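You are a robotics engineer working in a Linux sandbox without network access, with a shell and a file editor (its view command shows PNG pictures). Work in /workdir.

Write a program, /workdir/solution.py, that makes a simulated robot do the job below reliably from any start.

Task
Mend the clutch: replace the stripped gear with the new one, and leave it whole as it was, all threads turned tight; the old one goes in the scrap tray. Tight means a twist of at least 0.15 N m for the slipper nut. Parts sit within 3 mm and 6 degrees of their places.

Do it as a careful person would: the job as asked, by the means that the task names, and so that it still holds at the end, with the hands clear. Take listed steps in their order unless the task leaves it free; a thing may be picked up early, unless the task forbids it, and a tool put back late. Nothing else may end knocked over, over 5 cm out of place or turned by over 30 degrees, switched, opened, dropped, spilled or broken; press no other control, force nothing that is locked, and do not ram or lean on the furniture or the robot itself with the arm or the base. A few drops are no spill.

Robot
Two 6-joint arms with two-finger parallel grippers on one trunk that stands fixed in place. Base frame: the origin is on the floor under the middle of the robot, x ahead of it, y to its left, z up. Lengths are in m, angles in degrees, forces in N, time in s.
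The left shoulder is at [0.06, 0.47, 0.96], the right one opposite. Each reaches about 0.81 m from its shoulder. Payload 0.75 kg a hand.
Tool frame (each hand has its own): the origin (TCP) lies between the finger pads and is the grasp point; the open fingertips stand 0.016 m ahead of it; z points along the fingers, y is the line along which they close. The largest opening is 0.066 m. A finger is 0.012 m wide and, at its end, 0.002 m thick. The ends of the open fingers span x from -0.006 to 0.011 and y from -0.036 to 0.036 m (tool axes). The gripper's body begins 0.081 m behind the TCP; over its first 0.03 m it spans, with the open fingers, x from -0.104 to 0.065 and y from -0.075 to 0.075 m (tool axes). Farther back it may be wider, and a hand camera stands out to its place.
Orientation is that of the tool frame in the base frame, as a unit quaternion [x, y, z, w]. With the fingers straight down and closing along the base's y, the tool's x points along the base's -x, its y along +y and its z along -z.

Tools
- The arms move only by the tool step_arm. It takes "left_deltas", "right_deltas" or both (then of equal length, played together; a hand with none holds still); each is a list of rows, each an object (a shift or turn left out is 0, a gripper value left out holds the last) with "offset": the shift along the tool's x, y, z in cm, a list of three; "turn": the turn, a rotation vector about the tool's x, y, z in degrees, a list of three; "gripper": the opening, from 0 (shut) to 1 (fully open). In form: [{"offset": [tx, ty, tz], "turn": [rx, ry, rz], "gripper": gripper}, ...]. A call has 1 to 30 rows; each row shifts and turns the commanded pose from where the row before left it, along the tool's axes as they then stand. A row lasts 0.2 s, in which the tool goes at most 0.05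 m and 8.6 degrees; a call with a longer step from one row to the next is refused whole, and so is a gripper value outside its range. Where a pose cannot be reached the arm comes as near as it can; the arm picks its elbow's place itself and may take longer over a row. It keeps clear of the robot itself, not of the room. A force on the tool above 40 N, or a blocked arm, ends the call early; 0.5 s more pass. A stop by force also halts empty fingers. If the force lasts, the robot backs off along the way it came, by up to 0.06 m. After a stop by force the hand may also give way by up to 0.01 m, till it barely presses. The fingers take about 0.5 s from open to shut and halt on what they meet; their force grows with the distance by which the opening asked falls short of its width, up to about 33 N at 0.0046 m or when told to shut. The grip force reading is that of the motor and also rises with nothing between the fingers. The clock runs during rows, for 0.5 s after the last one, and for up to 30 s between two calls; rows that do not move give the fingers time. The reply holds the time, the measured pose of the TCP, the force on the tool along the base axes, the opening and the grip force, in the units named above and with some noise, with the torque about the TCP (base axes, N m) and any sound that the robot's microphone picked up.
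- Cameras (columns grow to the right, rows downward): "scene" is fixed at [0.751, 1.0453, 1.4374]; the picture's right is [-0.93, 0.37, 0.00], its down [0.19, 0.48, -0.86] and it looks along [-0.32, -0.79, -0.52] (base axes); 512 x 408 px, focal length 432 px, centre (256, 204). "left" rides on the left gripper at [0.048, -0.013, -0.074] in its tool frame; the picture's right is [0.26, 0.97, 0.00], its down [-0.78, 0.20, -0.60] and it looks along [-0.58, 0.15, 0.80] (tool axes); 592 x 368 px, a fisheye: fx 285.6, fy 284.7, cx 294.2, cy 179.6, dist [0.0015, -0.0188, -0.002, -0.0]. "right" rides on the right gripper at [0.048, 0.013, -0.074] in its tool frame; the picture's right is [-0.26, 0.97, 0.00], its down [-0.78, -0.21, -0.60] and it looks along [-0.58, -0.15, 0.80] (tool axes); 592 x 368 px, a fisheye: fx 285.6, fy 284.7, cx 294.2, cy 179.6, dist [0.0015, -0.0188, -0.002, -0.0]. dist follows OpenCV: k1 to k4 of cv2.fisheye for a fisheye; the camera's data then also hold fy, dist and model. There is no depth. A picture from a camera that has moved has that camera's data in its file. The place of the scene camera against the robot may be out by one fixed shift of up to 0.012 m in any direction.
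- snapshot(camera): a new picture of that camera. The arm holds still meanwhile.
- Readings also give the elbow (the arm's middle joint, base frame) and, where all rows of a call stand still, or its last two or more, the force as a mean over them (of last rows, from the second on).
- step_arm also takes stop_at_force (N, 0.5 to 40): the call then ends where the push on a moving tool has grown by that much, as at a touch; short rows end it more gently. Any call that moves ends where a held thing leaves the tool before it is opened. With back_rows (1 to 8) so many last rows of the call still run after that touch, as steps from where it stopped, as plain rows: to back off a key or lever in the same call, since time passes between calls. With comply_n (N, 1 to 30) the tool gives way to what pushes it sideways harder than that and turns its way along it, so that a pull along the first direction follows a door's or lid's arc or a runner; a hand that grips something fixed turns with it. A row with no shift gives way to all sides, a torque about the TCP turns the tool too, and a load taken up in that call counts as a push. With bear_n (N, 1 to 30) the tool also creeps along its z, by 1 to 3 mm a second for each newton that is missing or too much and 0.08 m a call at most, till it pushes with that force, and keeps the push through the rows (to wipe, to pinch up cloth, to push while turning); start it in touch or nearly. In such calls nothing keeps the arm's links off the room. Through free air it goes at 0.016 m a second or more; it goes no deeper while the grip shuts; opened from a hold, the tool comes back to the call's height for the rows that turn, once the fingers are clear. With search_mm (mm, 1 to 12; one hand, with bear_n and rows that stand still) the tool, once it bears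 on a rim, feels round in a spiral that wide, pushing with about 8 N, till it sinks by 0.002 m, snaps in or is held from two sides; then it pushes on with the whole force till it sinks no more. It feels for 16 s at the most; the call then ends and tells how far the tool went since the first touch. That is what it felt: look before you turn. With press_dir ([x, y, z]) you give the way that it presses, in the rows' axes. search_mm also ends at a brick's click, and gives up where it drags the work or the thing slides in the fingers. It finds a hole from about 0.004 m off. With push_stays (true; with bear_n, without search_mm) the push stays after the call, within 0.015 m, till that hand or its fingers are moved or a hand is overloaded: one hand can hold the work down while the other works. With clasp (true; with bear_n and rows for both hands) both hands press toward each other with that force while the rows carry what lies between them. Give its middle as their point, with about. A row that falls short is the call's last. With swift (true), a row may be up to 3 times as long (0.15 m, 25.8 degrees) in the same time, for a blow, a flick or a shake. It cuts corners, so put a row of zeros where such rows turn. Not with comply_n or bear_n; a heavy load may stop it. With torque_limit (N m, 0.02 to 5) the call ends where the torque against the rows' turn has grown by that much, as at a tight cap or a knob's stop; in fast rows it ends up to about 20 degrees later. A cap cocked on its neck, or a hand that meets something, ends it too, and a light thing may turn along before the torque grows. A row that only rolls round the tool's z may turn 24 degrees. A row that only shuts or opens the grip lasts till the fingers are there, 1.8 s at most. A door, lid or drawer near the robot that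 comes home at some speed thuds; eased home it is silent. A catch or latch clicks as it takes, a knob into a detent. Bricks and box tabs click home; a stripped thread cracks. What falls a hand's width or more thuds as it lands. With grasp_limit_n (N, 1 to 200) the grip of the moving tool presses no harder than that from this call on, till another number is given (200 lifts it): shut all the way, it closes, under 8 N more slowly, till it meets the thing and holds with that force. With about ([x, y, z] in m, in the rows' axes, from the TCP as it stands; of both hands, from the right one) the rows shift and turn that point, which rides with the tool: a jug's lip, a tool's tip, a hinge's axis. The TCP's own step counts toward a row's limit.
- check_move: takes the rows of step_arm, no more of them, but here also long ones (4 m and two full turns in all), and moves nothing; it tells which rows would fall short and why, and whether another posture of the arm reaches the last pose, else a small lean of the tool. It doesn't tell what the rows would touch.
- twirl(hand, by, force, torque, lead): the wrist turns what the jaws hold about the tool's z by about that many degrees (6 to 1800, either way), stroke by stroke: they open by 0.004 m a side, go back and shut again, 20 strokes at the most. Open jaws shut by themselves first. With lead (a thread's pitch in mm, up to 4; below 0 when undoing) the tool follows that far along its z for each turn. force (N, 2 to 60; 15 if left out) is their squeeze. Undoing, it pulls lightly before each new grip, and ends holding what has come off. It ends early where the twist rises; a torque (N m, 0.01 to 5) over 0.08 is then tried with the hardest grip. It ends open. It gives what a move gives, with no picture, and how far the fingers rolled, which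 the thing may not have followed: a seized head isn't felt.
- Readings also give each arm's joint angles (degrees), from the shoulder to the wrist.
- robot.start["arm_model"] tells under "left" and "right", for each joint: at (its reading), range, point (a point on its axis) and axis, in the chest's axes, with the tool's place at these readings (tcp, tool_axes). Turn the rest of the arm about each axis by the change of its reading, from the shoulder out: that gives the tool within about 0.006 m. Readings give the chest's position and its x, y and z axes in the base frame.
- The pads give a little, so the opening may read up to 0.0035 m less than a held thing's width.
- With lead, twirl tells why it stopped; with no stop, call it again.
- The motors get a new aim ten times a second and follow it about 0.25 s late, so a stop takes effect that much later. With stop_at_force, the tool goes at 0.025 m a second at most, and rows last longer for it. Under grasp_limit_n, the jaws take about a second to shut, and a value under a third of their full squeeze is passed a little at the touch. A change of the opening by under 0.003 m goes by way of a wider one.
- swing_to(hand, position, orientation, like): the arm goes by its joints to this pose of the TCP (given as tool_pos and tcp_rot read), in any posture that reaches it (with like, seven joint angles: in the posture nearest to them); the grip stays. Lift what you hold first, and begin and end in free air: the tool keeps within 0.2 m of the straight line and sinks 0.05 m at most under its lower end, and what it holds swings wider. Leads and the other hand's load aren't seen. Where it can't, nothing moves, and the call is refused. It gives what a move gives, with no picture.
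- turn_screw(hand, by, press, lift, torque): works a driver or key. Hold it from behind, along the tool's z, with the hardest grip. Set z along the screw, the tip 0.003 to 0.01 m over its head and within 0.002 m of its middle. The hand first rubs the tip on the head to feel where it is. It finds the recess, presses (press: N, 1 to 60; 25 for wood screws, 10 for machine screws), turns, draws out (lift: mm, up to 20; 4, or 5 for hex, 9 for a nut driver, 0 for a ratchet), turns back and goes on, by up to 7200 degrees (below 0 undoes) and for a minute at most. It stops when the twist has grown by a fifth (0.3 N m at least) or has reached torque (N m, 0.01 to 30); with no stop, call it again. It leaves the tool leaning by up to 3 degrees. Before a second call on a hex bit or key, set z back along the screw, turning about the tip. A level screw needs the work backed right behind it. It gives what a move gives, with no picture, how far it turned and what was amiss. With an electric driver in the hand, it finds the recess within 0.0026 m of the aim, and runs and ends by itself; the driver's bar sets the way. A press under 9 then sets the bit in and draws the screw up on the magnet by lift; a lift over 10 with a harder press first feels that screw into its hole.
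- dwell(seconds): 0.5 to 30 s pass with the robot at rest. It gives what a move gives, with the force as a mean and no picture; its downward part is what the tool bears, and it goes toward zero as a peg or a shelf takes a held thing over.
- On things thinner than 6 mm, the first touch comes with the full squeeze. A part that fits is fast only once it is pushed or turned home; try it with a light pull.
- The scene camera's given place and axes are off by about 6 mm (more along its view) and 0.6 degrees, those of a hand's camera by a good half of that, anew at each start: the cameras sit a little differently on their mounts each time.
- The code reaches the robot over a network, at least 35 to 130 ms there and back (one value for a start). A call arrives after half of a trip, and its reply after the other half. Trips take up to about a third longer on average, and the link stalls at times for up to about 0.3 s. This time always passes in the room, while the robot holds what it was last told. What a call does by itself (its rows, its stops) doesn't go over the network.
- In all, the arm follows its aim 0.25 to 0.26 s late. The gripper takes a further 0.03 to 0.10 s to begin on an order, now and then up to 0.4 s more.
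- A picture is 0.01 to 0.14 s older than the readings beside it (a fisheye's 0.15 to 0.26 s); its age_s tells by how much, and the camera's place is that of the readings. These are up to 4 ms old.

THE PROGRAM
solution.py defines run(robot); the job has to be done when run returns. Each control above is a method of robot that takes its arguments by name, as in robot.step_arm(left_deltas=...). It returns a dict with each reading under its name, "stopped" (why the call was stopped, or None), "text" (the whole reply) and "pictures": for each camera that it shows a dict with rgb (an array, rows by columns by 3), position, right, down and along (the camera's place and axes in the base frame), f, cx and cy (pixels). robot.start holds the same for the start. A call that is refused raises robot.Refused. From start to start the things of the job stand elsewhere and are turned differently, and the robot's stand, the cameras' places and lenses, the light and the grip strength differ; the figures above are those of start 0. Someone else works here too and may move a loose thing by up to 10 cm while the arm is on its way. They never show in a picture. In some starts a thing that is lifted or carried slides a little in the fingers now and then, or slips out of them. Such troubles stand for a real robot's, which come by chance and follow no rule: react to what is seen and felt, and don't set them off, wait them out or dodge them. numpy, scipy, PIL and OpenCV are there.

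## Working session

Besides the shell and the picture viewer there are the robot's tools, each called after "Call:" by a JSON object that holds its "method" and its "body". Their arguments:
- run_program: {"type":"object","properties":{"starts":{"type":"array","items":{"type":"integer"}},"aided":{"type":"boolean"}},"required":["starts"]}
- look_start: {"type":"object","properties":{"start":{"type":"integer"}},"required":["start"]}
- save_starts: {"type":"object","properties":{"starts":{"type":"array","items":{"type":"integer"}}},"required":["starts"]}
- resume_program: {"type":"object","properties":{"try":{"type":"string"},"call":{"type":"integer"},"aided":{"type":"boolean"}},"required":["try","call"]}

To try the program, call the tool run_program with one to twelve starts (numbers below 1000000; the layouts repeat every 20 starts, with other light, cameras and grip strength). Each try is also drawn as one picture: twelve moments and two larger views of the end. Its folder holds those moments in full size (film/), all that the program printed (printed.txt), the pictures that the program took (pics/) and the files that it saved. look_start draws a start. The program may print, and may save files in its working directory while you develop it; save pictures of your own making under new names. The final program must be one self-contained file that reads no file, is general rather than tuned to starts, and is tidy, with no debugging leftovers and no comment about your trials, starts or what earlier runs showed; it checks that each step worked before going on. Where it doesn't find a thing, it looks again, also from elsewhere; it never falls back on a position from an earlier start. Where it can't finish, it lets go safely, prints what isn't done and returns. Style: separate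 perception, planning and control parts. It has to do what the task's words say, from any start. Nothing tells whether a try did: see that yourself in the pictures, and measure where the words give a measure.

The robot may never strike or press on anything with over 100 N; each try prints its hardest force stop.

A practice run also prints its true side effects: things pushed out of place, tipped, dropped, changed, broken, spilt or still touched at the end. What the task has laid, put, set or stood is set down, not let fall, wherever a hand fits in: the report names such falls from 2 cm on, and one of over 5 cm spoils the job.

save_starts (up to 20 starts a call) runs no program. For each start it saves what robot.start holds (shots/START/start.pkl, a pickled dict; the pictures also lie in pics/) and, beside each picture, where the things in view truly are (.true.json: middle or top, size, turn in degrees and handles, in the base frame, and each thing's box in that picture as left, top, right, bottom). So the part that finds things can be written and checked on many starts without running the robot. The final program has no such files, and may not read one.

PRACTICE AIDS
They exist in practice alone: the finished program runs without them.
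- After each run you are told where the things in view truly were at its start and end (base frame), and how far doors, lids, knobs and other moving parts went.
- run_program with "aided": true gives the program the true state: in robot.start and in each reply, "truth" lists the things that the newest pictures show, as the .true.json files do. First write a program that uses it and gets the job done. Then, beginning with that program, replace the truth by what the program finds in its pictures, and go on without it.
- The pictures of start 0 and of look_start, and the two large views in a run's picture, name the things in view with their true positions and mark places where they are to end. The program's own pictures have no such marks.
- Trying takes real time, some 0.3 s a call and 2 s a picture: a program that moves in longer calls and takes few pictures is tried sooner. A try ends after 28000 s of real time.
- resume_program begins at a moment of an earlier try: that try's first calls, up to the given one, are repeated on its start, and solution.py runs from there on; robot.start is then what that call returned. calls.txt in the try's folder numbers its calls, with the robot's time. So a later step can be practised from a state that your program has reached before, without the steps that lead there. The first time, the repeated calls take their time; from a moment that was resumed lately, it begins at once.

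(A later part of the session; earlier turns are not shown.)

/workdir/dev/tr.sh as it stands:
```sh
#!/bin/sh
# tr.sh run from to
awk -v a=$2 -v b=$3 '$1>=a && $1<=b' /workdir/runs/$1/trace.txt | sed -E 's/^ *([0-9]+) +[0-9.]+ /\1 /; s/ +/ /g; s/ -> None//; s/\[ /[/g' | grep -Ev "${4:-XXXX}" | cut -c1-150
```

```bash
cd /workdir; cp -r src /tmp/src_v2; for s in 0 5 17; do echo S$s; dev/tr.sh 015_start$s 0 9999 | grep -E "held v" | cut -d' ' -f4- | tr '\n' ';'; echo; dev/tr.sh 015_start$s 0 9999 | grep -E "idle_torque|roll" | tail -22 | awk '{printf "%s/%s/%s ", $4, $(NF-5), $(NF-4)}' | sed 's/T=//g; s/o=//g; s/\.00//g'; dev/tr.sh 015_start$s 0 9999 | grep -E "idle_torque|END"; done; dev/tr.sh 015_start5 0 9999 | grep -E "is_on|nut_h|TRUTH.*gearbox" | cut -d' ' -f1,4- | tail -22
```

```text
S0
[0.19 0.1 0.07 0.03 -0.12] 0.94 o=24.4;[0.83 -0.03 0.6 0.16 0.32] 0.97 o=16.9;[0.72 0.22 -0.26 0.32 -1.78] 0.85 o=13.8;[0.24 0.06 0.38 0.13 -1.54] 0.91 o=34.8;[0.8 0.13 0.32 0.16 0.45] 0.89 o=52.5;[-2.24 0.11 0.22 -0.03 0.48] 0.91 o=52.8;[0.94 -0.03 0.33 -0.01 -0.2 ] 0.89 o=52.8;[0.15 0.14 0.58 0.04 -1.08] 0.93 o=34.8;[0.93 0.2 -0.36 0.03 -2.01] 0.86 o=13.8;[-1.01 0.03 0.48 0.07 0.76] 0.95 o=16.9;[0.07 0.11 0.11 0.01 0.25] 0.89 o=24.4;
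12/0.15/24.2 3/0.09/24.2 12/0.09/24.2 12/0.13/24.2 12/0.13/24.2 12/0.08/24.2 12/0.13/24.2 12/0.12/24.2 12/0.12/24.2 12/0.11/24.2 12/0.05/24.2 12/0.11/24.2 12/0.20/24.2 3/0.20/24.2 3/0.19/24.2 3/0.24/24.2 3/0.23/24.2 3/0.23/24.2 3/0.24/24.2 3/0.31/24.2 3/0.31/24.2 3/0.33/24.2 655 idle_torque left -> 0.08 [8] 
815 END real 1135 cpu 41 views 61
S5
[0.49 0.11 0. -0.06 0.58] 0.90 o=24.3;[0.3 0.04 0.64 -0.19 -0.97] 0.89 o=16.8;[0.87 -0.14 -0.18 -0.22 -0.31] 0.86 o=13.8;[0.56 0.1 0.47 0.02 -1.39] 0.92 o=34.8;[-0.06 -0.04 -0.14 0.2 0.81] 0.82 o=52.8;[-0.01 0.01 0.27 0.03 -0.16] 0.83 o=52.2;[0.02 0.14 0.45 0.19 -1.32] 0.92 o=34.8;[0.73 -0.11 -0.12 -0.18 -0.32] 0.89 o=13.8;[-1.46 0.02 0.39 -0.01 1.03] 0.95 o=16.8;[0.53 0.15 0.07 -0.08 0.2 ] 0.89 o=24.9;
12/0.07/24.9 12/0.11/24.9 3/24.9/q6=-84.8 3/0.09/24.9 12/0.08/24.9 12/0.10/24.9 12/0.10/24.9 12/0.06/24.9 12/0.19/24.9 3/0.15/24.9 3/0.15/24.9 3/0.17/24.9 1/0.11/24.9 -316.49/-0.03/36.9 12/0.18/24.0 3/0.20/24.0 3/0.26/24.0 3/0.24/24.0 3/0.26/24.0 3/0.26/24.0 3/0.31/24.0 3/0.28/24.3 591 idle_torque left -> 0.05 [8] 
763 END real 1144 cpu 36 views 59
S17
[0.11 0.14 -0.03 -0.11 0.2 ] 0.87 o=24.4;[-0.49 0.13 0.61 -0.05 -0.41] 0.92 o=16.9;[1.97 0.25 -0.28 0.29 -1.97] 0.86 o=13.9;[-0.38 0.1 0.66 0.12 -1.34] 0.91 o=34.9;[-0.1 0.17 0.25 -0.13 0.27] 0.87 o=52.5;[-1.03 -0.1 0.3 -0.11 -0.5 ] 0.88 o=52.8;[-0.01 0.12 0.09 -0.12 0.19] 0.89 o=52.9;[2.33 0.04 0.35 -0.05 -0.31] 0.85 o=52.9;[-0.71 0.12 0.56 0.12 -0.99] 0.91 o=34.9;[1.41 -0.06 -0.22 -0.14 -0.83] 0.91 o=13.9;[-0.35 0.14 0.24 0.01 0.92] 0.92 o=16.9;[-0.54 0.11 0.02 -0.1 0.56] 0.91 o=24.4;
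12/0.12/24.1 12/0.12/24.1 12/0.08/24.1 12/0.07/24.1 12/0.12/24.1 12/0.15/24.1 3/0.10/24.1 12/0.12/24.1 12/0.06/24.1 12/0.09/24.1 12/0.07/24.1 12/0.09/24.1 12/0.12/24.1 12/0.14/24.1 12/0.19/24.1 3/0.20/24.1 3/0.25/24.1 3/0.23/24.1 3/0.25/24.1 3/0.33/24.1 3/0.30/24.1 3/0.35/24.1 673 idle_torque left -> 0.08 [8] 
812 END real 1230 cpu 45 views 71
82 -> 3.68 [0] 
98 -> 4.48 [0] 
117 -> 5.40 [0] 
131 -> 6.02 [0] 
135 slipper nut -> True [0] [1. 0.86 0.97] [0.31 0.04 108.94]
166 spring retainer -> True [0] [0.86 0.88 0.93] [-0.04 0.28 95.14]
200 spring -> True [0] [0.85 0.92 0.83] [0.34 0.13 81.03]
236 pressure plate -> True [0] [0.92 0.81 0.76] [0.46 0.31 69.18]
276 stripped gear -> True [0] [0.98 0.84 0.72] [0.09 0.05 61.02]
386 new gear -> True [0] [0.99 0.91 0.78] [-0.1 0.27 60.93]
447 pressure plate -> True [0] [0.91 0.79 0.75] [0.24 -0.37 69.41]
498 spring -> True [0] [0.89 0.91 0.78] [-0.76 0.64 80.98]
541 spring retainer -> True [0] [0.86 0.92 0.93] [0.26 -0.11 95.15]
581 slipper nut -> True [0] [1. 0.84 0.98] [-0. 0.22 108.73]
595 -> 6.92 [0] 
609 -> 5.15 [0] 
621 -> 4.31 [0] 
629 -> 3.56 [0] 
635 -> 2.68 [0] 
648 -> 1.73 [0] 
692 -> 0.93 [0] 
735 -> 0.34 [0] 
```

Call:
{"method": "run_program", "body": {"starts": [22,24,27,30,31,33,35,36], "aided": true}}

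```text
start 22: the program ran to its end; ended at 848 s after 773 calls; force stops 0; side effects: none; picture: runs/016_start22/film.png
truly, at the start (base frame, m): new gear middle [0.292, 0.009, 0.854], turned 17.0 degrees; pressure plate middle [0.318, 0.16, 0.925], turned -90.0 degrees; slipper spring middle [0.318, 0.16, 0.938], turned -90.0 degrees; slipper nut middle [0.318, 0.16, 0.958], turned -90.0 degrees; stripped gear middle [0.318, 0.16, 0.915], turned -90.0 degrees; scrap tray top [0.293, -0.114, 0.854], turned -68.0 degrees; steering wheel middle [0.516, 0.306, 1.002], turned to 0.0 degrees (shut 0.0, open 35.0); steering trim knob middle [0.557, 0.318, 1.043], turned to -0.0 degrees (shut -90.0, open 90.0); transmitter power switch middle [0.557, 0.367, 1.042], slid to 0.0 (shut 0.0, open 0.008); gearbox middle [0.328, 0.16, 0.906], turned -90.0 degrees; radio transmitter middle [0.56, 0.332, 0.966], turned -90.0 degrees; yellow-ringed spare front wheel middle [0.51, 0.2, 0.867], turned -90.0 degrees; truing lever middle [0.576, 0.053, 1.005], turned to -0.0 degrees (shut 0.0, open 28.0); clutch leaflet middle [0.34, 0.637, 0.983], turned -82.0 degrees
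truly, at the end (base frame, m): new gear middle [0.317, 0.16, 0.915], turned 66.0 degrees; pressure plate middle [0.318, 0.16, 0.925], turned -101.0 degrees; slipper spring middle [0.317, 0.16, 0.938], turned -92.0 degrees; slipper nut middle [0.318, 0.16, 0.958], turned -55.0 degrees; stripped gear middle [0.295, -0.113, 0.858], turned -114.0 degrees; scrap tray top [0.293, -0.114, 0.854], turned -68.0 degrees; steering wheel middle [0.516, 0.306, 1.002], turned to 0.0 degrees (shut 0.0, open 35.0); steering trim knob middle [0.557, 0.318, 1.043], turned to -0.0 degrees (shut -90.0, open 90.0); gearbox middle [0.328, 0.16, 0.906], turned -90.0 degrees; clutch leaflet middle [0.34, 0.637, 0.983], turned -82.0 degrees; radio transmitter middle [0.56, 0.332, 0.966], turned -90.0 degrees; scrap tray middle [0.293, -0.114, 0.86], turned -68.0 degrees; yellow-ringed spare front wheel middle [0.51, 0.2, 0.867], turned -90.0 degrees
truly, parts that move: steering wheel turns from 0 (shut) to 35 (open) degrees: 0 at the start, 0 to 0 on the way, 0 at the end; steering trim knob turns from -90 (shut) to 90 (open) degrees: -0 at the start, -0 to -0 on the way, -0 at the end; transmitter power switch slides from 0 (shut) to 8 (open) mm: 0 at the start, 0 to 0 on the way, 0 at the end; truing lever turns from 0 (shut) to 28 (open) degrees: -0 at the start, -0 to -0 on the way, -0 at the end; truer arbor turns from 0 (shut) to 360 (open) degrees: -0 at the start, -0 to -0 on the way, -0 at the end; truer switch slides from 0 (shut) to 12 (open) mm: 0 at the start, 0 to 0 on the way, 0 at the end; throttle trigger turns from 0 (shut) to 24 (open) degrees: -0 at the start, -0 to -0 on the way, -0 at the end
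773 The clutch is mended.

start 24: the program ran to its end; ended at 959 s after 833 calls; force stops 0; side effects: none; picture: runs/016_start24/film.png
truly, at the start (base frame, m): new gear middle [0.474, 0.022, 0.854], turned 133.0 degrees; pressure plate middle [0.368, 0.21, 0.925], turned -90.0 degrees; slipper spring middle [0.368, 0.21, 0.938], turned -90.0 degrees; slipper nut middle [0.368, 0.21, 0.958], turned -90.0 degrees; stripped gear middle [0.368, 0.21, 0.915], turned -90.0 degrees; scrap tray top [0.338, -0.051, 0.854], turned 113.0 degrees; gearbox middle [0.378, 0.21, 0.906], turned -90.0 degrees; steering wheel middle [0.566, 0.356, 1.002], turned to 0.0 degrees (shut 0.0, open 35.0); steering trim knob middle [0.607, 0.368, 1.043], turned to -0.0 degrees (shut -90.0, open 90.0); transmitter power switch middle [0.607, 0.417, 1.042], slid to 0.0 (shut 0.0, open 0.008); radio transmitter middle [0.61, 0.382, 0.966], turned -90.0 degrees; yellow-ringed spare front wheel middle [0.56, 0.25, 0.867], turned -90.0 degrees; clutch leaflet middle [0.397, 0.636, 0.983], turned -86.0 degrees; truing lever middle [0.626, 0.103, 1.005], turned to -0.0 degrees (shut 0.0, open 28.0)
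truly, at the end (base frame, m): new gear middle [0.367, 0.21, 0.915], turned 171.0 degrees; pressure plate middle [0.367, 0.21, 0.925], turned 41.0 degrees; slipper spring middle [0.367, 0.21, 0.938], turned -92.0 degrees; slipper nut middle [0.368, 0.21, 0.958], turned -135.0 degrees; stripped gear middle [0.339, -0.051, 0.858], turned -162.0 degrees; scrap tray top [0.338, -0.051, 0.854], turned 113.0 degrees; gearbox middle [0.378, 0.21, 0.906], turned -90.0 degrees; clutch leaflet middle [0.397, 0.636, 0.983], turned -86.0 degrees; radio transmitter middle [0.61, 0.382, 0.966], turned -90.0 degrees; yellow-ringed spare front wheel middle [0.56, 0.25, 0.867], turned -90.0 degrees; scrap tray middle [0.338, -0.051, 0.86], turned 113.0 degrees
truly, parts that move: steering wheel turns from 0 (shut) to 35 (open) degrees: 0 at the start, 0 to 0 on the way, 0 at the end; steering trim knob turns from -90 (shut) to 90 (open) degrees: -0 at the start, -0 to -0 on the way, -0 at the end; transmitter power switch slides from 0 (shut) to 8 (open) mm: 0 at the start, 0 to 0 on the way, 0 at the end; truing lever turns from 0 (shut) to 28 (open) degrees: -0 at the start, -0 to -0 on the way, -0 at the end; truer arbor turns from 0 (shut) to 360 (open) degrees: -0 at the start, -0 to -0 on the way, -0 at the end; truer switch slides from 0 (shut) to 12 (open) mm: 0 at the start, 0 to 0 on the way, 0 at the end; throttle trigger turns from 0 (shut) to 24 (open) degrees: -0 at the start, -0 to -0 on the way, -0 at the end
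833 The clutch is mended.

start 27: the program ran to its end; ended at 957 s after 861 calls; force stops 0; side effects: none; picture: runs/016_start27/film.png
truly, at the start (base frame, m): new gear middle [0.54, 0.129, 0.854], turned -168.0 degrees; pressure plate middle [0.418, 0.21, 0.925], turned -90.0 degrees; slipper spring middle [0.418, 0.21, 0.938], turned -90.0 degrees; spring retainer middle [0.418, 0.21, 0.949], turned -90.0 degrees; slipper nut middle [0.418, 0.21, 0.958], turned -90.0 degrees; stripped gear middle [0.418, 0.21, 0.915], turned -90.0 degrees; scrap tray top [0.495, -0.007, 0.854], turned 38.0 degrees; steering wheel middle [0.616, 0.356, 1.002], turned to 0.0 degrees (shut 0.0, open 35.0); transmitter power switch middle [0.657, 0.417, 1.042], slid to 0.0 (shut 0.0, open 0.008); steering trim knob middle [0.657, 0.368, 1.043], turned to -0.0 degrees (shut -90.0, open 90.0); clutch leaflet middle [0.458, 0.673, 0.983], turned -90.0 degrees; throttle trigger middle [0.66, 0.409, 0.951], turned to -0.0 degrees (shut 0.0, open 24.0); radio transmitter middle [0.66, 0.382, 0.966], turned -90.0 degrees; gearbox middle [0.428, 0.21, 0.906], turned -90.0 degrees; yellow-ringed spare front wheel middle [0.61, 0.25, 0.867], turned -90.0 degrees
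truly, at the end (base frame, m): new gear middle [0.418, 0.21, 0.915], turned -118.0 degrees; pressure plate middle [0.418, 0.21, 0.925], turned -79.0 degrees; slipper spring middle [0.419, 0.21, 0.938], turned -69.0 degrees; slipper nut middle [0.418, 0.21, 0.958], turned -132.0 degrees; stripped gear middle [0.497, -0.001, 0.858], turned -102.0 degrees; scrap tray top [0.494, -0.005, 0.854], turned 37.0 degrees; gearbox middle [0.428, 0.21, 0.906], turned -90.0 degrees; steering wheel middle [0.616, 0.356, 1.002], turned to 0.0 degrees (shut 0.0, open 35.0); steering trim knob middle [0.657, 0.368, 1.043], turned to -0.0 degrees (shut -90.0, open 90.0)
truly, parts that move: steering wheel turns from 0 (shut) to 35 (open) degrees: 0 at the start, 0 to 0 on the way, 0 at the end; transmitter power switch slides from 0 (shut) to 8 (open) mm: 0 at the start, 0 to 0 on the way, 0 at the end; steering trim knob turns from -90 (shut) to 90 (open) degrees: -0 at the start, -0 to -0 on the way, -0 at the end; throttle trigger turns from 0 (shut) to 24 (open) degrees: -0 at the start, -0 to -0 on the way, -0 at the end; truing lever turns from 0 (shut) to 28 (open) degrees: -0 at the start, -0 to -0 on the way, -0 at the end; truer arbor turns from 0 (shut) to 360 (open) degrees: -0 at the start, -0 to -0 on the way, -0 at the end; truer switch slides from 0 (shut) to 12 (open) mm: 0 at the start, 0 to 0 on the way, 0 at the end
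861 The clutch is mended.

start 30: the program ran to its end; ended at 789 s after 638 calls; force stops 0; side effects: none; picture: runs/016_start30/film.png
truly, at the start (base frame, m): new gear middle [0.494, -0.09, 0.854], turned 29.0 degrees; pressure plate middle [0.368, 0.11, 0.925], turned -90.0 degrees; slipper spring middle [0.368, 0.11, 0.938], turned -90.0 degrees; spring retainer middle [0.368, 0.11, 0.949], turned -90.0 degrees; slipper nut middle [0.368, 0.11, 0.958], turned -90.0 degrees; stripped gear middle [0.368, 0.11, 0.915], turned -90.0 degrees; scrap tray top [0.376, -0.13, 0.854], turned 100.0 degrees; gearbox middle [0.378, 0.11, 0.906], turned -90.0 degrees; scrap tray middle [0.376, -0.13, 0.86], turned 100.0 degrees; steering wheel middle [0.566, 0.256, 1.002], turned to 0.0 degrees (shut 0.0, open 35.0); steering trim knob middle [0.607, 0.268, 1.043], turned to -0.0 degrees (shut -90.0, open 90.0); transmitter power switch middle [0.607, 0.317, 1.042], slid to 0.0 (shut 0.0, open 0.008); yellow-ringed spare front wheel middle [0.56, 0.15, 0.867], turned -90.0 degrees; radio transmitter middle [0.61, 0.282, 0.966], turned -90.0 degrees; throttle trigger middle [0.61, 0.309, 0.951], turned to -0.0 degrees (shut 0.0, open 24.0); clutch leaflet middle [0.409, 0.495, 0.983], turned -93.0 degrees
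truly, at the end (base frame, m): new gear middle [0.368, 0.11, 0.915], turned 67.0 degrees; pressure plate middle [0.367, 0.11, 0.925], turned -90.0 degrees; slipper spring middle [0.367, 0.11, 0.938], turned -91.0 degrees; spring retainer middle [0.288, 0.136, 0.854], turned -140.0 degrees; slipper nut middle [0.482, 0.135, 0.855], turned -67.0 degrees; stripped gear middle [0.373, -0.127, 0.858], turned -116.0 degrees; scrap tray top [0.373, -0.129, 0.854], turned 100.0 degrees; clutch leaflet middle [0.409, 0.495, 0.983], turned -93.0 degrees; steering wheel middle [0.566, 0.256, 1.002], turned to 0.0 degrees (shut 0.0, open 35.0); steering trim knob middle [0.607, 0.268, 1.043], turned to -0.0 degrees (shut -90.0, open 90.0); gearbox middle [0.378, 0.11, 0.906], turned -90.0 degrees; scrap tray middle [0.373, -0.129, 0.86], turned 100.0 degrees; radio transmitter middle [0.61, 0.282, 0.966], turned -90.0 degrees
truly, parts that move: steering wheel turns from 0 (shut) to 35 (open) degrees: 0 at the start, 0 to 0 on the way, 0 at the end; steering trim knob turns from -90 (shut) to 90 (open) degrees: -0 at the start, -0 to -0 on the way, -0 at the end; transmitter power switch slides from 0 (shut) to 8 (open) mm: 0 at the start, 0 to 0 on the way, 0 at the end; throttle trigger turns from 0 (shut) to 24 (open) degrees: -0 at the start, -0 to -0 on the way, -0 at the end; truing lever turns from 0 (shut) to 28 (open) degrees: -0 at the start, -0 to -0 on the way, -0 at the end; truer arbor turns from 0 (shut) to 360 (open) degrees: -0 at the start, -0 to -0 on the way, -0 at the end; truer switch slides from 0 (shut) to 12 (open) mm: 0 at the start, 0 to 0 on the way, 0 at the end
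290 Setback: the stripped gear has left the fingers.
635 Setback: no hand has a way to put the spring retainer on the shaft.
635 Setback: no hand has a way to put the spring retainer on the shaft.
635 Setback: no hand has a way to put the spring retainer on the shaft.
635 Setback: no hand has a way to put the spring retainer on the shaft.
638 Not done: put the spring retainer on the shaft; put the slipper nut on the shaft; tighten the slipper nut.

start 31: the program ran to its end; ended at 80 s after 48 calls; force stops 0; side effects: none; picture: runs/016_start31/film.png
truly, at the start (base frame, m): new gear middle [0.337, -0.047, 0.854], turned 13.0 degrees; pressure plate middle [0.368, 0.11, 0.925], turned -90.0 degrees; slipper spring middle [0.368, 0.11, 0.938], turned -90.0 degrees; slipper nut middle [0.368, 0.11, 0.958], turned -90.0 degrees; stripped gear middle [0.368, 0.11, 0.915], turned -90.0 degrees; scrap tray top [0.378, -0.176, 0.854], turned 102.0 degrees; gearbox middle [0.378, 0.11, 0.906], turned -90.0 degrees; steering wheel middle [0.566, 0.256, 1.002], turned to 0.0 degrees (shut 0.0, open 35.0); scrap tray middle [0.378, -0.176, 0.86], turned 102.0 degrees; steering trim knob middle [0.607, 0.268, 1.043], turned to -0.0 degrees (shut -90.0, open 90.0); transmitter power switch middle [0.607, 0.317, 1.042], slid to 0.0 (shut 0.0, open 0.008); yellow-ringed spare front wheel middle [0.56, 0.15, 0.867], turned -90.0 degrees; radio transmitter middle [0.61, 0.282, 0.966], turned -90.0 degrees; throttle trigger middle [0.61, 0.309, 0.951], turned to -0.0 degrees (shut 0.0, open 24.0); truing lever middle [0.626, 0.003, 1.005], turned to -0.0 degrees (shut 0.0, open 28.0); truer arbor middle [0.633, -0.02, 0.92], turned to -0.0 degrees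 (shut 0.0, open 360.0)
truly, at the end (base frame, m): new gear middle [0.337, -0.047, 0.854], turned 13.0 degrees; pressure plate middle [0.368, 0.11, 0.925], turned -90.0 degrees; slipper nut middle [0.368, 0.11, 0.958], turned -90.0 degrees; stripped gear middle [0.368, 0.11, 0.915], turned -90.0 degrees; scrap tray top [0.378, -0.176, 0.854], turned 102.0 degrees; clutch leaflet middle [0.382, 0.536, 0.983], turned -86.0 degrees; steering wheel middle [0.566, 0.256, 1.002], turned to 0.0 degrees (shut 0.0, open 35.0); scrap tray middle [0.378, -0.176, 0.86], turned 102.0 degrees; steering trim knob middle [0.607, 0.268, 1.043], turned to -0.0 degrees (shut -90.0, open 90.0); gearbox middle [0.378, 0.11, 0.906], turned -90.0 degrees; radio transmitter middle [0.61, 0.282, 0.966], turned -90.0 degrees
truly, parts that move: steering wheel turns from 0 (shut) to 35 (open) degrees: 0 at the start, 0 to 0 on the way, 0 at the end; steering trim knob turns from -90 (shut) to 90 (open) degrees: -0 at the start, -0 to -0 on the way, -0 at the end; transmitter power switch slides from 0 (shut) to 8 (open) mm: 0 at the start, 0 to 0 on the way, 0 at the end; throttle trigger turns from 0 (shut) to 24 (open) degrees: -0 at the start, -0 to -0 on the way, -0 at the end; truing lever turns from 0 (shut) to 28 (open) degrees: -0 at the start, -0 to -0 on the way, -0 at the end; truer arbor turns from 0 (shut) to 360 (open) degrees: -0 at the start, -0 to -0 on the way, -0 at the end; truer switch slides from 0 (shut) to 12 (open) mm: 0 at the start, 0 to 0 on the way, 0 at the end
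42 Setback: a pose is beyond the right arm's reach.
43 Setback: a pose is beyond the right arm's reach.
44 Setback: a pose is beyond the right arm's reach.
45 Setback: a pose is beyond the right arm's reach.
48 Not done: unscrew the slipper nut; put the slipper nut on the bench; put the spring retainer on the bench; put the spring on the bench; put the pressure plate on the bench; put the stripped gear in the scrap tray; put the new gear on the shaft; put the pressure plate on the shaft; put the spring on the shaft; put the spring retainer on the shaft; put the slipper nut on the shaft; tighten the slipper nut.

start 33: the program ran to its end; ended at 961 s after 839 calls; force stops 0; side effects: none; picture: runs/016_start33/film.png
truly, at the start (base frame, m): new gear middle [0.482, -0.05, 0.854], turned 136.0 degrees; pressure plate middle [0.368, 0.16, 0.925], turned -90.0 degrees; slipper spring middle [0.368, 0.16, 0.938], turned -90.0 degrees; slipper nut middle [0.368, 0.16, 0.958], turned -90.0 degrees; stripped gear middle [0.368, 0.16, 0.915], turned -90.0 degrees; scrap tray top [0.367, -0.048, 0.854], turned -96.0 degrees; scrap tray middle [0.367, -0.048, 0.86], turned -96.0 degrees; steering wheel middle [0.566, 0.306, 1.002], turned to 0.0 degrees (shut 0.0, open 35.0); steering trim knob middle [0.607, 0.318, 1.043], turned to -0.0 degrees (shut -90.0, open 90.0); transmitter power switch middle [0.607, 0.367, 1.042], slid to 0.0 (shut 0.0, open 0.008); gearbox middle [0.378, 0.16, 0.906], turned -90.0 degrees; radio transmitter middle [0.61, 0.332, 0.966], turned -90.0 degrees; throttle trigger middle [0.61, 0.359, 0.951], turned to -0.0 degrees (shut 0.0, open 24.0); clutch leaflet middle [0.415, 0.595, 0.983], turned -90.0 degrees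; yellow-ringed spare front wheel middle [0.56, 0.2, 0.867], turned -90.0 degrees; truing lever middle [0.626, 0.053, 1.005], turned to -0.0 degrees (shut 0.0, open 28.0)
truly, at the end (base frame, m): new gear middle [0.368, 0.16, 0.915], turned -177.0 degrees; pressure plate middle [0.368, 0.16, 0.925], turned -91.0 degrees; slipper spring middle [0.368, 0.16, 0.938], turned -92.0 degrees; slipper nut middle [0.368, 0.16, 0.958], turned -157.0 degrees; stripped gear middle [0.367, -0.045, 0.858], turned -89.0 degrees; scrap tray top [0.367, -0.048, 0.854], turned -96.0 degrees; clutch leaflet middle [0.415, 0.595, 0.983], turned -90.0 degrees; steering trim knob middle [0.607, 0.318, 1.043], turned to -0.0 degrees (shut -90.0, open 90.0); gearbox middle [0.378, 0.16, 0.906], turned -90.0 degrees; radio transmitter middle [0.61, 0.332, 0.966], turned -90.0 degrees
truly, parts that move: steering wheel turns from 0 (shut) to 35 (open) degrees: 0 at the start, 0 to 0 on the way, 0 at the end; steering trim knob turns from -90 (shut) to 90 (open) degrees: -0 at the start, -0 to -0 on the way, -0 at the end; transmitter power switch slides from 0 (shut) to 8 (open) mm: 0 at the start, 0 to 0 on the way, 0 at the end; throttle trigger turns from 0 (shut) to 24 (open) degrees: -0 at the start, -0 to -0 on the way, -0 at the end; truing lever turns from 0 (shut) to 28 (open) degrees: -0 at the start, -0 to -0 on the way, -0 at the end; truer switch slides from 0 (shut) to 12 (open) mm: 0 at the start, 0 to 0 on the way, 0 at the end; truer arbor turns from 0 (shut) to 360 (open) degrees: -0 at the start, -0 to -0 on the way, -0 at the end
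839 The clutch is mended.

start 35: the program ran to its end; ended at 941 s after 825 calls; force stops 0; side effects: none; picture: runs/016_start35/film.png
truly, at the start (base frame, m): new gear middle [0.386, 0.0, 0.854], turned -3.0 degrees; pressure plate middle [0.318, 0.11, 0.925], turned -90.0 degrees; slipper spring middle [0.318, 0.11, 0.938], turned -90.0 degrees; spring retainer middle [0.318, 0.11, 0.949], turned -90.0 degrees; slipper nut middle [0.318, 0.11, 0.958], turned -90.0 degrees; stripped gear middle [0.318, 0.11, 0.915], turned -90.0 degrees; scrap tray top [0.398, -0.113, 0.854], turned -103.0 degrees; steering wheel middle [0.516, 0.256, 1.002], turned to 0.0 degrees (shut 0.0, open 35.0); steering trim knob middle [0.557, 0.268, 1.043], turned to -0.0 degrees (shut -90.0, open 90.0); transmitter power switch middle [0.557, 0.317, 1.042], slid to 0.0 (shut 0.0, open 0.008); scrap tray middle [0.398, -0.113, 0.86], turned -103.0 degrees; radio transmitter middle [0.56, 0.282, 0.966], turned -90.0 degrees; throttle trigger middle [0.56, 0.309, 0.951], turned to -0.0 degrees (shut 0.0, open 24.0); gearbox middle [0.328, 0.11, 0.906], turned -90.0 degrees; truing lever middle [0.576, 0.003, 1.005], turned to -0.0 degrees (shut 0.0, open 28.0); yellow-ringed spare front wheel middle [0.51, 0.15, 0.867], turned -90.0 degrees
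truly, at the end (base frame, m): new gear middle [0.317, 0.11, 0.915], turned 79.0 degrees; pressure plate middle [0.317, 0.11, 0.925], turned -101.0 degrees; slipper spring middle [0.317, 0.111, 0.938], turned -93.0 degrees; slipper nut middle [0.317, 0.111, 0.958], turned -76.0 degrees; stripped gear middle [0.398, -0.111, 0.858], turned -102.0 degrees; scrap tray top [0.398, -0.112, 0.854], turned -103.0 degrees; steering wheel middle [0.516, 0.256, 1.002], turned to 0.0 degrees (shut 0.0, open 35.0); transmitter power switch middle [0.557, 0.317, 1.042], slid to 0.0 (shut 0.0, open 0.008); steering trim knob middle [0.557, 0.268, 1.043], turned to -0.0 degrees (shut -90.0, open 90.0); clutch leaflet middle [0.325, 0.604, 0.983], turned -91.0 degrees; throttle trigger middle [0.56, 0.309, 0.951], turned to -0.0 degrees (shut 0.0, open 24.0); radio transmitter middle [0.56, 0.282, 0.966], turned -90.0 degrees; gearbox middle [0.327, 0.11, 0.906], turned -91.0 degrees; scrap tray middle [0.398, -0.112, 0.86], turned -103.0 degrees; sanding block middle [0.54, -0.215, 0.865], turned 0.0 degrees; yellow-ringed spare front wheel middle [0.51, 0.15, 0.867], turned -90.0 degrees
truly, parts that move: steering wheel turns from 0 (shut) to 35 (open) degrees: 0 at the start, 0 to 0 on the way, 0 at the end; steering trim knob turns from -90 (shut) to 90 (open) degrees: -0 at the start, -0 to -0 on the way, -0 at the end; transmitter power switch slides from 0 (shut) to 8 (open) mm: 0 at the start, 0 to 0 on the way, 0 at the end; throttle trigger turns from 0 (shut) to 24 (open) degrees: -0 at the start, -0 to -0 on the way, -0 at the end; truing lever turns from 0 (shut) to 28 (open) degrees: -0 at the start, -0 to -0 on the way, -0 at the end; truer arbor turns from 0 (shut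) to 360 (open) degrees: -0 at the start, -0 to -0 on the way, -0 at the end; truer switch slides from 0 (shut) to 12 (open) mm: 0 at the start, 0 to 0 on the way, 0 at the end
555 Setback: the spring retainer stops 17 mm above its seat.
825 The clutch is mended.

start 36: the program ran to its end; ended at 924 s after 785 calls; force stops 0; side effects: none; picture: runs/016_start36/film.png
truly, at the start (base frame, m): new gear middle [0.393, -0.034, 0.854], turned 128.0 degrees; pressure plate middle [0.318, 0.16, 0.925], turned -90.0 degrees; slipper spring middle [0.318, 0.16, 0.938], turned -90.0 degrees; spring retainer middle [0.318, 0.16, 0.949], turned -90.0 degrees; slipper nut middle [0.318, 0.16, 0.958], turned -90.0 degrees; stripped gear middle [0.318, 0.16, 0.915], turned -90.0 degrees; scrap tray top [0.282, -0.06, 0.854], turned -82.0 degrees; scrap tray middle [0.282, -0.06, 0.86], turned -82.0 degrees; steering wheel middle [0.516, 0.306, 1.002], turned to 0.0 degrees (shut 0.0, open 35.0); steering trim knob middle [0.557, 0.318, 1.043], turned to -0.0 degrees (shut -90.0, open 90.0); transmitter power switch middle [0.557, 0.367, 1.042], slid to 0.0 (shut 0.0, open 0.008); gearbox middle [0.328, 0.16, 0.906], turned -90.0 degrees; truing lever middle [0.576, 0.053, 1.005], turned to -0.0 degrees (shut 0.0, open 28.0); radio transmitter middle [0.56, 0.332, 0.966], turned -90.0 degrees; truer arbor middle [0.583, 0.03, 0.92], turned to -0.0 degrees (shut 0.0, open 360.0); sanding block middle [0.54, -0.165, 0.865], turned 0.0 degrees
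truly, at the end (base frame, m): new gear middle [0.317, 0.16, 0.915], turned 178.0 degrees; pressure plate middle [0.317, 0.16, 0.925], turned -106.0 degrees; slipper spring middle [0.317, 0.16, 0.938], turned -102.0 degrees; slipper nut middle [0.317, 0.16, 0.958], turned -59.0 degrees; stripped gear middle [0.282, -0.06, 0.858], turned -78.0 degrees; scrap tray top [0.282, -0.06, 0.854], turned -82.0 degrees; steering wheel middle [0.516, 0.306, 1.002], turned to 0.0 degrees (shut 0.0, open 35.0); steering trim knob middle [0.557, 0.318, 1.043], turned to -0.0 degrees (shut -90.0, open 90.0); gearbox middle [0.327, 0.16, 0.906], turned -91.0 degrees; radio transmitter middle [0.56, 0.332, 0.966], turned -90.0 degrees; throttle trigger middle [0.56, 0.359, 0.951], turned to -0.0 degrees (shut 0.0, open 24.0); clutch leaflet middle [0.338, 0.679, 0.983], turned -93.0 degrees; yellow-ringed spare front wheel middle [0.51, 0.2, 0.867], turned -90.0 degrees; scrap tray middle [0.282, -0.06, 0.86], turned -82.0 degrees
truly, parts that move: steering wheel turns from 0 (shut) to 35 (open) degrees: 0 at the start, 0 to 0 on the way, 0 at the end; steering trim knob turns from -90 (shut) to 90 (open) degrees: -0 at the start, -0 to -0 on the way, -0 at the end; transmitter power switch slides from 0 (shut) to 8 (open) mm: 0 at the start, 0 to 0 on the way, 0 at the end; truing lever turns from 0 (shut) to 28 (open) degrees: -0 at the start, -0 to -0 on the way, -0 at the end; truer arbor turns from 0 (shut) to 360 (open) degrees: -0 at the start, -0 to -0 on the way, -0 at the end; truer switch slides from 0 (shut) to 12 (open) mm: 0 at the start, 0 to 0 on the way, 0 at the end; throttle trigger turns from 0 (shut) to 24 (open) degrees: -0 at the start, -0 to -0 on the way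, -0 at the end
250 Setback: the pressure plate has left the fingers.
785 The clutch is mended.
```

```bash
cd /workdir && wc -l src/*.py && cat src/a_geometry.py src/b_model.py
```

```text
  207 src/a_geometry.py
   67 src/b_model.py
  420 src/c_perception.py
  231 src/d_planning.py
  159 src/e_control.py
  428 src/f_task.py
   88 src/z_dev.py
 1600 total
"""Replace the stripped gear of a slipper clutch.

The hand camera and the arm are calibrated against the gearbox; then the nut is
unscrewed, the stack is laid out on the bench, the gears are exchanged and the
stack is rebuilt and tightened.

Lengths are in mm and angles in degrees.  A pose is a 4x4 matrix.  The bench
frame is the robot's base frame with z counted from the bench top.
"""
from collections import namedtuple
from dataclasses import dataclass
from functools import partial

import cv2
import numpy as np
from scipy.optimize import least_squares
from scipy.spatial.transform import Rotation


class Mishap(Exception):
    """A step did not work out; the message tells what was seen or felt."""


# ======================================================================
# Geometry
# ======================================================================


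def twist(values):
    """Pose from a shift (first three values) and a rotation vector."""
    pose = np.eye(4)
    pose[:3, :3] = cv2.Rodrigues(np.radians(np.asarray(values[3:], float)))[0]
    pose[:3, 3] = values[:3]
    return pose


def untwist(pose):
    turned = Rotation.from_matrix(pose[:3, :3]).as_rotvec(degrees=True)
    return np.concatenate([pose[:3, 3], turned])


def shift(x=0.0, y=0.0, z=0.0):
    return twist((x, y, z, 0, 0, 0))


def turn(x=0.0, y=0.0, z=0.0):
    return twist((0, 0, 0, x, y, z))


def frame(origin, axes):
    """Pose from an origin and three roughly orthonormal axes."""
    pose = shift(*origin)
    pose[:3, :3] = Rotation.from_matrix(np.transpose(axes)).as_matrix()
    return pose


def inverse(pose):
    return np.linalg.inv(pose)


def carry(pose, points):
    return np.asarray(points, float) @ pose[:3, :3].T + pose[:3, 3]


def length(vectors):
    return np.linalg.norm(vectors, axis=-1)


def unit(vectors):
    return vectors / np.maximum(length(vectors), 1e-9)[..., None]


def bearing(vector):
    return np.degrees(np.arctan2(vector[1], vector[0]))


def wrapped(angle):
    return (angle + 180) % 360 - 180


def tilt(pose):
    """Angle between a pose's z and the vertical."""
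    return np.degrees(np.arccos(np.clip(pose[2, 2], -1, 1)))


def heading(pose):
    return bearing(pose[:, 0])


def levelled(pose):
    """The pose stood upright on the bench."""
    return shift(*pose[:2, 3]) @ turn(z=heading(pose))


def downward(yaw=0.0, lean=0.0):
    """Tool pointing down, its camera facing `yaw` and its tips leaning that way."""
    return turn(z=yaw) @ turn(y=180 - lean)


def circle(radius, height=0.0, count=24):
    angle = np.linspace(0, 2 * np.pi, count, endpoint=False)
    return np.stack([radius * np.cos(angle), radius * np.sin(angle), np.full(count, height)], -1)


def line(first, last, count):
    return np.linspace(np.asarray(first, float), np.asarray(last, float), count)


def grid(half, step, height=0.0):
    """Square grid of points in a level plane, indexed [y, x]."""
    ticks = np.arange(-round(half / step), round(half / step) + 1) * step
    x, y = np.meshgrid(ticks, ticks)
    return np.stack([x, y, np.full(x.shape, float(height))], -1)


class Linkage:
    """Kinematics of one arm, with the corrections that calibration finds."""

    def __init__(self, start, side):
        model = start["arm_model"][side]
        chest = frame(1000 * np.asarray(start["chest position"]), start["chest axes"])
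        self.side = side
        self.used = length(np.asarray(model["axis"], float)) > 0.5
        self.home = np.asarray(model["at"], float)[self.used]
        self.limits = np.asarray(model["range"], float)[self.used]
        self.pivots = carry(chest, 1000 * np.asarray(model["point"])[self.used])
        self.axes = unit(np.asarray(model["axis"], float)[self.used]) @ chest[:3, :3].T
        self.home_tool = chest @ frame(1000 * np.asarray(model["tcp"]), model["tool_axes"])
        picture = start["pictures"][side]
        eye = frame(1000 * np.asarray(picture["position"]),
                    [picture["right"], picture["down"], picture["along"]])
        self.given_mount = inverse(self.chain(self.read(start))[0]) @ eye
        self.mount = self.given_mount
        self.offsets = np.zeros(6)
        self.base = shift(z=-USUAL_BENCH_HEIGHT)
        self.calibrated = False

    def correct(self, offsets, mount, displacement):
        self.offsets, self.mount, self.base = offsets, mount, displacement @ self.base
        self.calibrated = True

    def chain(self, joints):
        """Uncorrected tool pose in the base frame, and its Jacobian."""
        pose, pivots, axes = np.eye(4), [], []
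        for pivot, axis, angle in zip(self.pivots, self.axes, joints - self.home):
            pivots.append(carry(pose, pivot))
            axes.append(pose[:3, :3] @ axis)
            link = turn(*(axis * angle))
            link[:3, 3] = pivot - link[:3, :3] @ pivot
            pose = pose @ link
        pose = pose @ self.home_tool
        sweep = np.radians(np.cross(axes, pose[:3, 3] - pivots))
        return pose, np.hstack([sweep, axes]).T

    @staticmethod
    def gap(goal, pose):
        return np.concatenate([goal[:3, 3] - pose[:3, 3], untwist(goal @ inverse(pose))[3:]])

    def told(self, reply):
        """Tool pose as the robot reports it."""
        axes = Rotation.from_quat(reply[self.side + "_tcp_rot"]).as_matrix().T
        return frame(1000 * np.asarray(reply[self.side + "_tool_pos"]), axes)

    def read(self, reply):
        """Joint readings, sharpened by the more finely rounded tool pose."""
        joints = np.asarray(reply[self.side + "_joint angles"], float)[self.used]
        pose, jacobian = self.chain(joints)
        gap = self.gap(self.told(reply), pose)
        return joints + np.linalg.solve(jacobian.T @ jacobian + np.eye(6), jacobian.T @ gap)

    def tool(self, joints):
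        """True tool pose in the bench frame."""
        return self.base @ self.chain(joints + self.offsets)[0]

    def solve(self, goal, joints):
        """Joints, near the given ones, that bring the uncorrected chain to a pose."""
        for _ in range(60):
            pose, jacobian = self.chain(joints)
            gap = self.gap(goal, pose)
            if np.abs(gap).max() < 0.005:
                return wrapped(joints)
            step = np.linalg.solve(jacobian.T @ jacobian + 1e-3 * np.eye(6), jacobian.T @ gap)
            joints = joints + step * min(1.0, 20 / np.abs(step).max())
        raise Mishap(f"a pose is beyond the {self.side} arm's reach")

    def joints_for(self, tool, near):
        """Joint readings at which the tool truly has the given pose."""
        return self.solve(inverse(self.base) @ tool, near + self.offsets) - self.offsets

    def outward(self, points):
        """Level vectors from the shoulder to points."""
        return points[..., :2] - carry(self.base, self.pivots[1])[:2]

    def stretch(self, tool, moves=0.0):
        """The share of the arm's full length that a tool pose takes, when shifted by each of the moves."""
        wrist = carry(tool, (0, 0, -length(self.home_tool[:3, 3] - self.pivots[4]))) + moves
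        full = length(self.pivots[2] - self.pivots[1]) + length(self.pivots[4] - self.pivots[2])
        return length(wrist - carry(self.base, self.pivots[1])) / full

    def drawn_in(self, tool):
        """The pose itself or, if that is too far away, one nearer to the shoulder."""
        inward = shift(*(-3 * unit(self.outward(tool[:3, 3]))))
        for _ in range(200):
            if self.stretch(tool) < 0.98:
                break
            tool = inward @ tool
        return tool


# ======================================================================
# What the things look like
# ======================================================================

USUAL_BENCH_HEIGHT = 850.0      # where the search begins; the true height is measured


@dataclass(frozen=True)
class Part:
    """A round part of the clutch; its frame lies in the middle of its underside."""
    name: str
    colour: str
    discs: tuple        # (radius, bottom, top) of each cylinder, from below
    bore: float         # radius
    seat: float         # height of the underside when the clutch is whole
    teeth: float = 0.0  # how far teeth or knurls stand out of the mean radius

    @property
    def radius(self):
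        return self.discs[0][0]

    @property
    def height(self):
        return self.discs[-1][2]

    @property
    def width(self):
        return 2 * self.radius

    @property
    def grip_height(self):
        """Parts are held low, so that the shaft's tip steers them without tilting them."""
        return 0.25 * self.discs[0][2]


OLD_GEAR = Part("stripped gear", "tan", ((26.3, 0, 8),), 3.2, 61.0, 0.9)
NEW_GEAR = Part("new gear", "white", ((26.3, 0, 8),), 3.2, 61.0, 0.9)
PLATE = Part("pressure plate", "blue", ((17.6, 0, 3), (8.0, 3, 12)), 3.3, 69.0)
SPRING = Part("spring", "red", ((7.0, 0, 14),), 4.5, 81.0)
RETAINER = Part("spring retainer", "black", ((8.6, 0, 8),), 4.0, 95.0)
NUT = Part("slipper nut", "brass", ((12.3, 0, 10),), 3.2, 103.0, 0.5)
CLAMPING_PARTS = (PLATE, SPRING, RETAINER, NUT)

TRAY_HALF, TRAY_RIM, TRAY_FLOOR = 50.0, 20.0, 4.0
TRAY_CORNERS = carry(turn(z=45), circle(TRAY_HALF * np.sqrt(2), TRAY_RIM, 4))

# Gearbox frame: origin on the bench under the shaft, x toward the pinion.
SHAFT_TOP, SHAFT_RADIUS = 113.0, 3.0
BASE_CORNERS = np.array([(-42, -62, 12), (62, -62, 12), (62, 62, 12), (-42, 62, 12)], float)
SCREWS = np.array([(-30, -50, 15.3), (50, -50, 15.3), (50, 50, 15.3), (-30, 50, 15.3),
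                   (-14, 36, 49.3), (0, 36, 49.3), (35, -12.5, 52.2), (35, 12.5, 52.2)])
MOTOR_PLATE = (circle(17, 50) + (35, 0, 0))[np.arange(-7, 8)]
HOUSING = np.vstack([line((-24, 28, z), (10, 28, z), 6) for z in (30, 46)])
GEARBOX_DISCS = np.array([      # x, y, z and radius of level discs that fill its bulk
    (0, 0, 47, 22), (18, 0, 49, 22), (32, 0, 49, 23), (35, 0, 30, 16), (35, 0, 69, 10),
    (35, 0, 61, 10), (-6, 22, 46, 24), (-6, 22, 28, 24), (0, 0, 28, 20), (0, 0, 61, 18)], float)

# Tool frame, with y counted outward from a finger's inner face.
WIDEST = 66.0
FINGERTIP = np.array([3.0, 0.0, 16.0])
FINGER_OUTLINE = np.array([(13.15, 13.3, -10), (7.95, 2.25, 15.8), (7.95, 0, 15.8),
                           (-1.75, 0, 16), (-14.65, 3.5, -20)])
FINGER_ROOT = np.array([(19, 27, -40), (24, 38, -62), (-27, 7, -55), (-34, 30, -75), (0, 30, -75)], float)
HAND_BODY = np.vstack([line((x, -half, z), (x, half, z), half // 8 + 1) for x, half, z in (
    (68, 30, -74), (50, 30, -70), (35, 75, -81), (0, 75, -81), (-35, 75, -81), (-75, 30, -100), (-115, 30, -100))])
```

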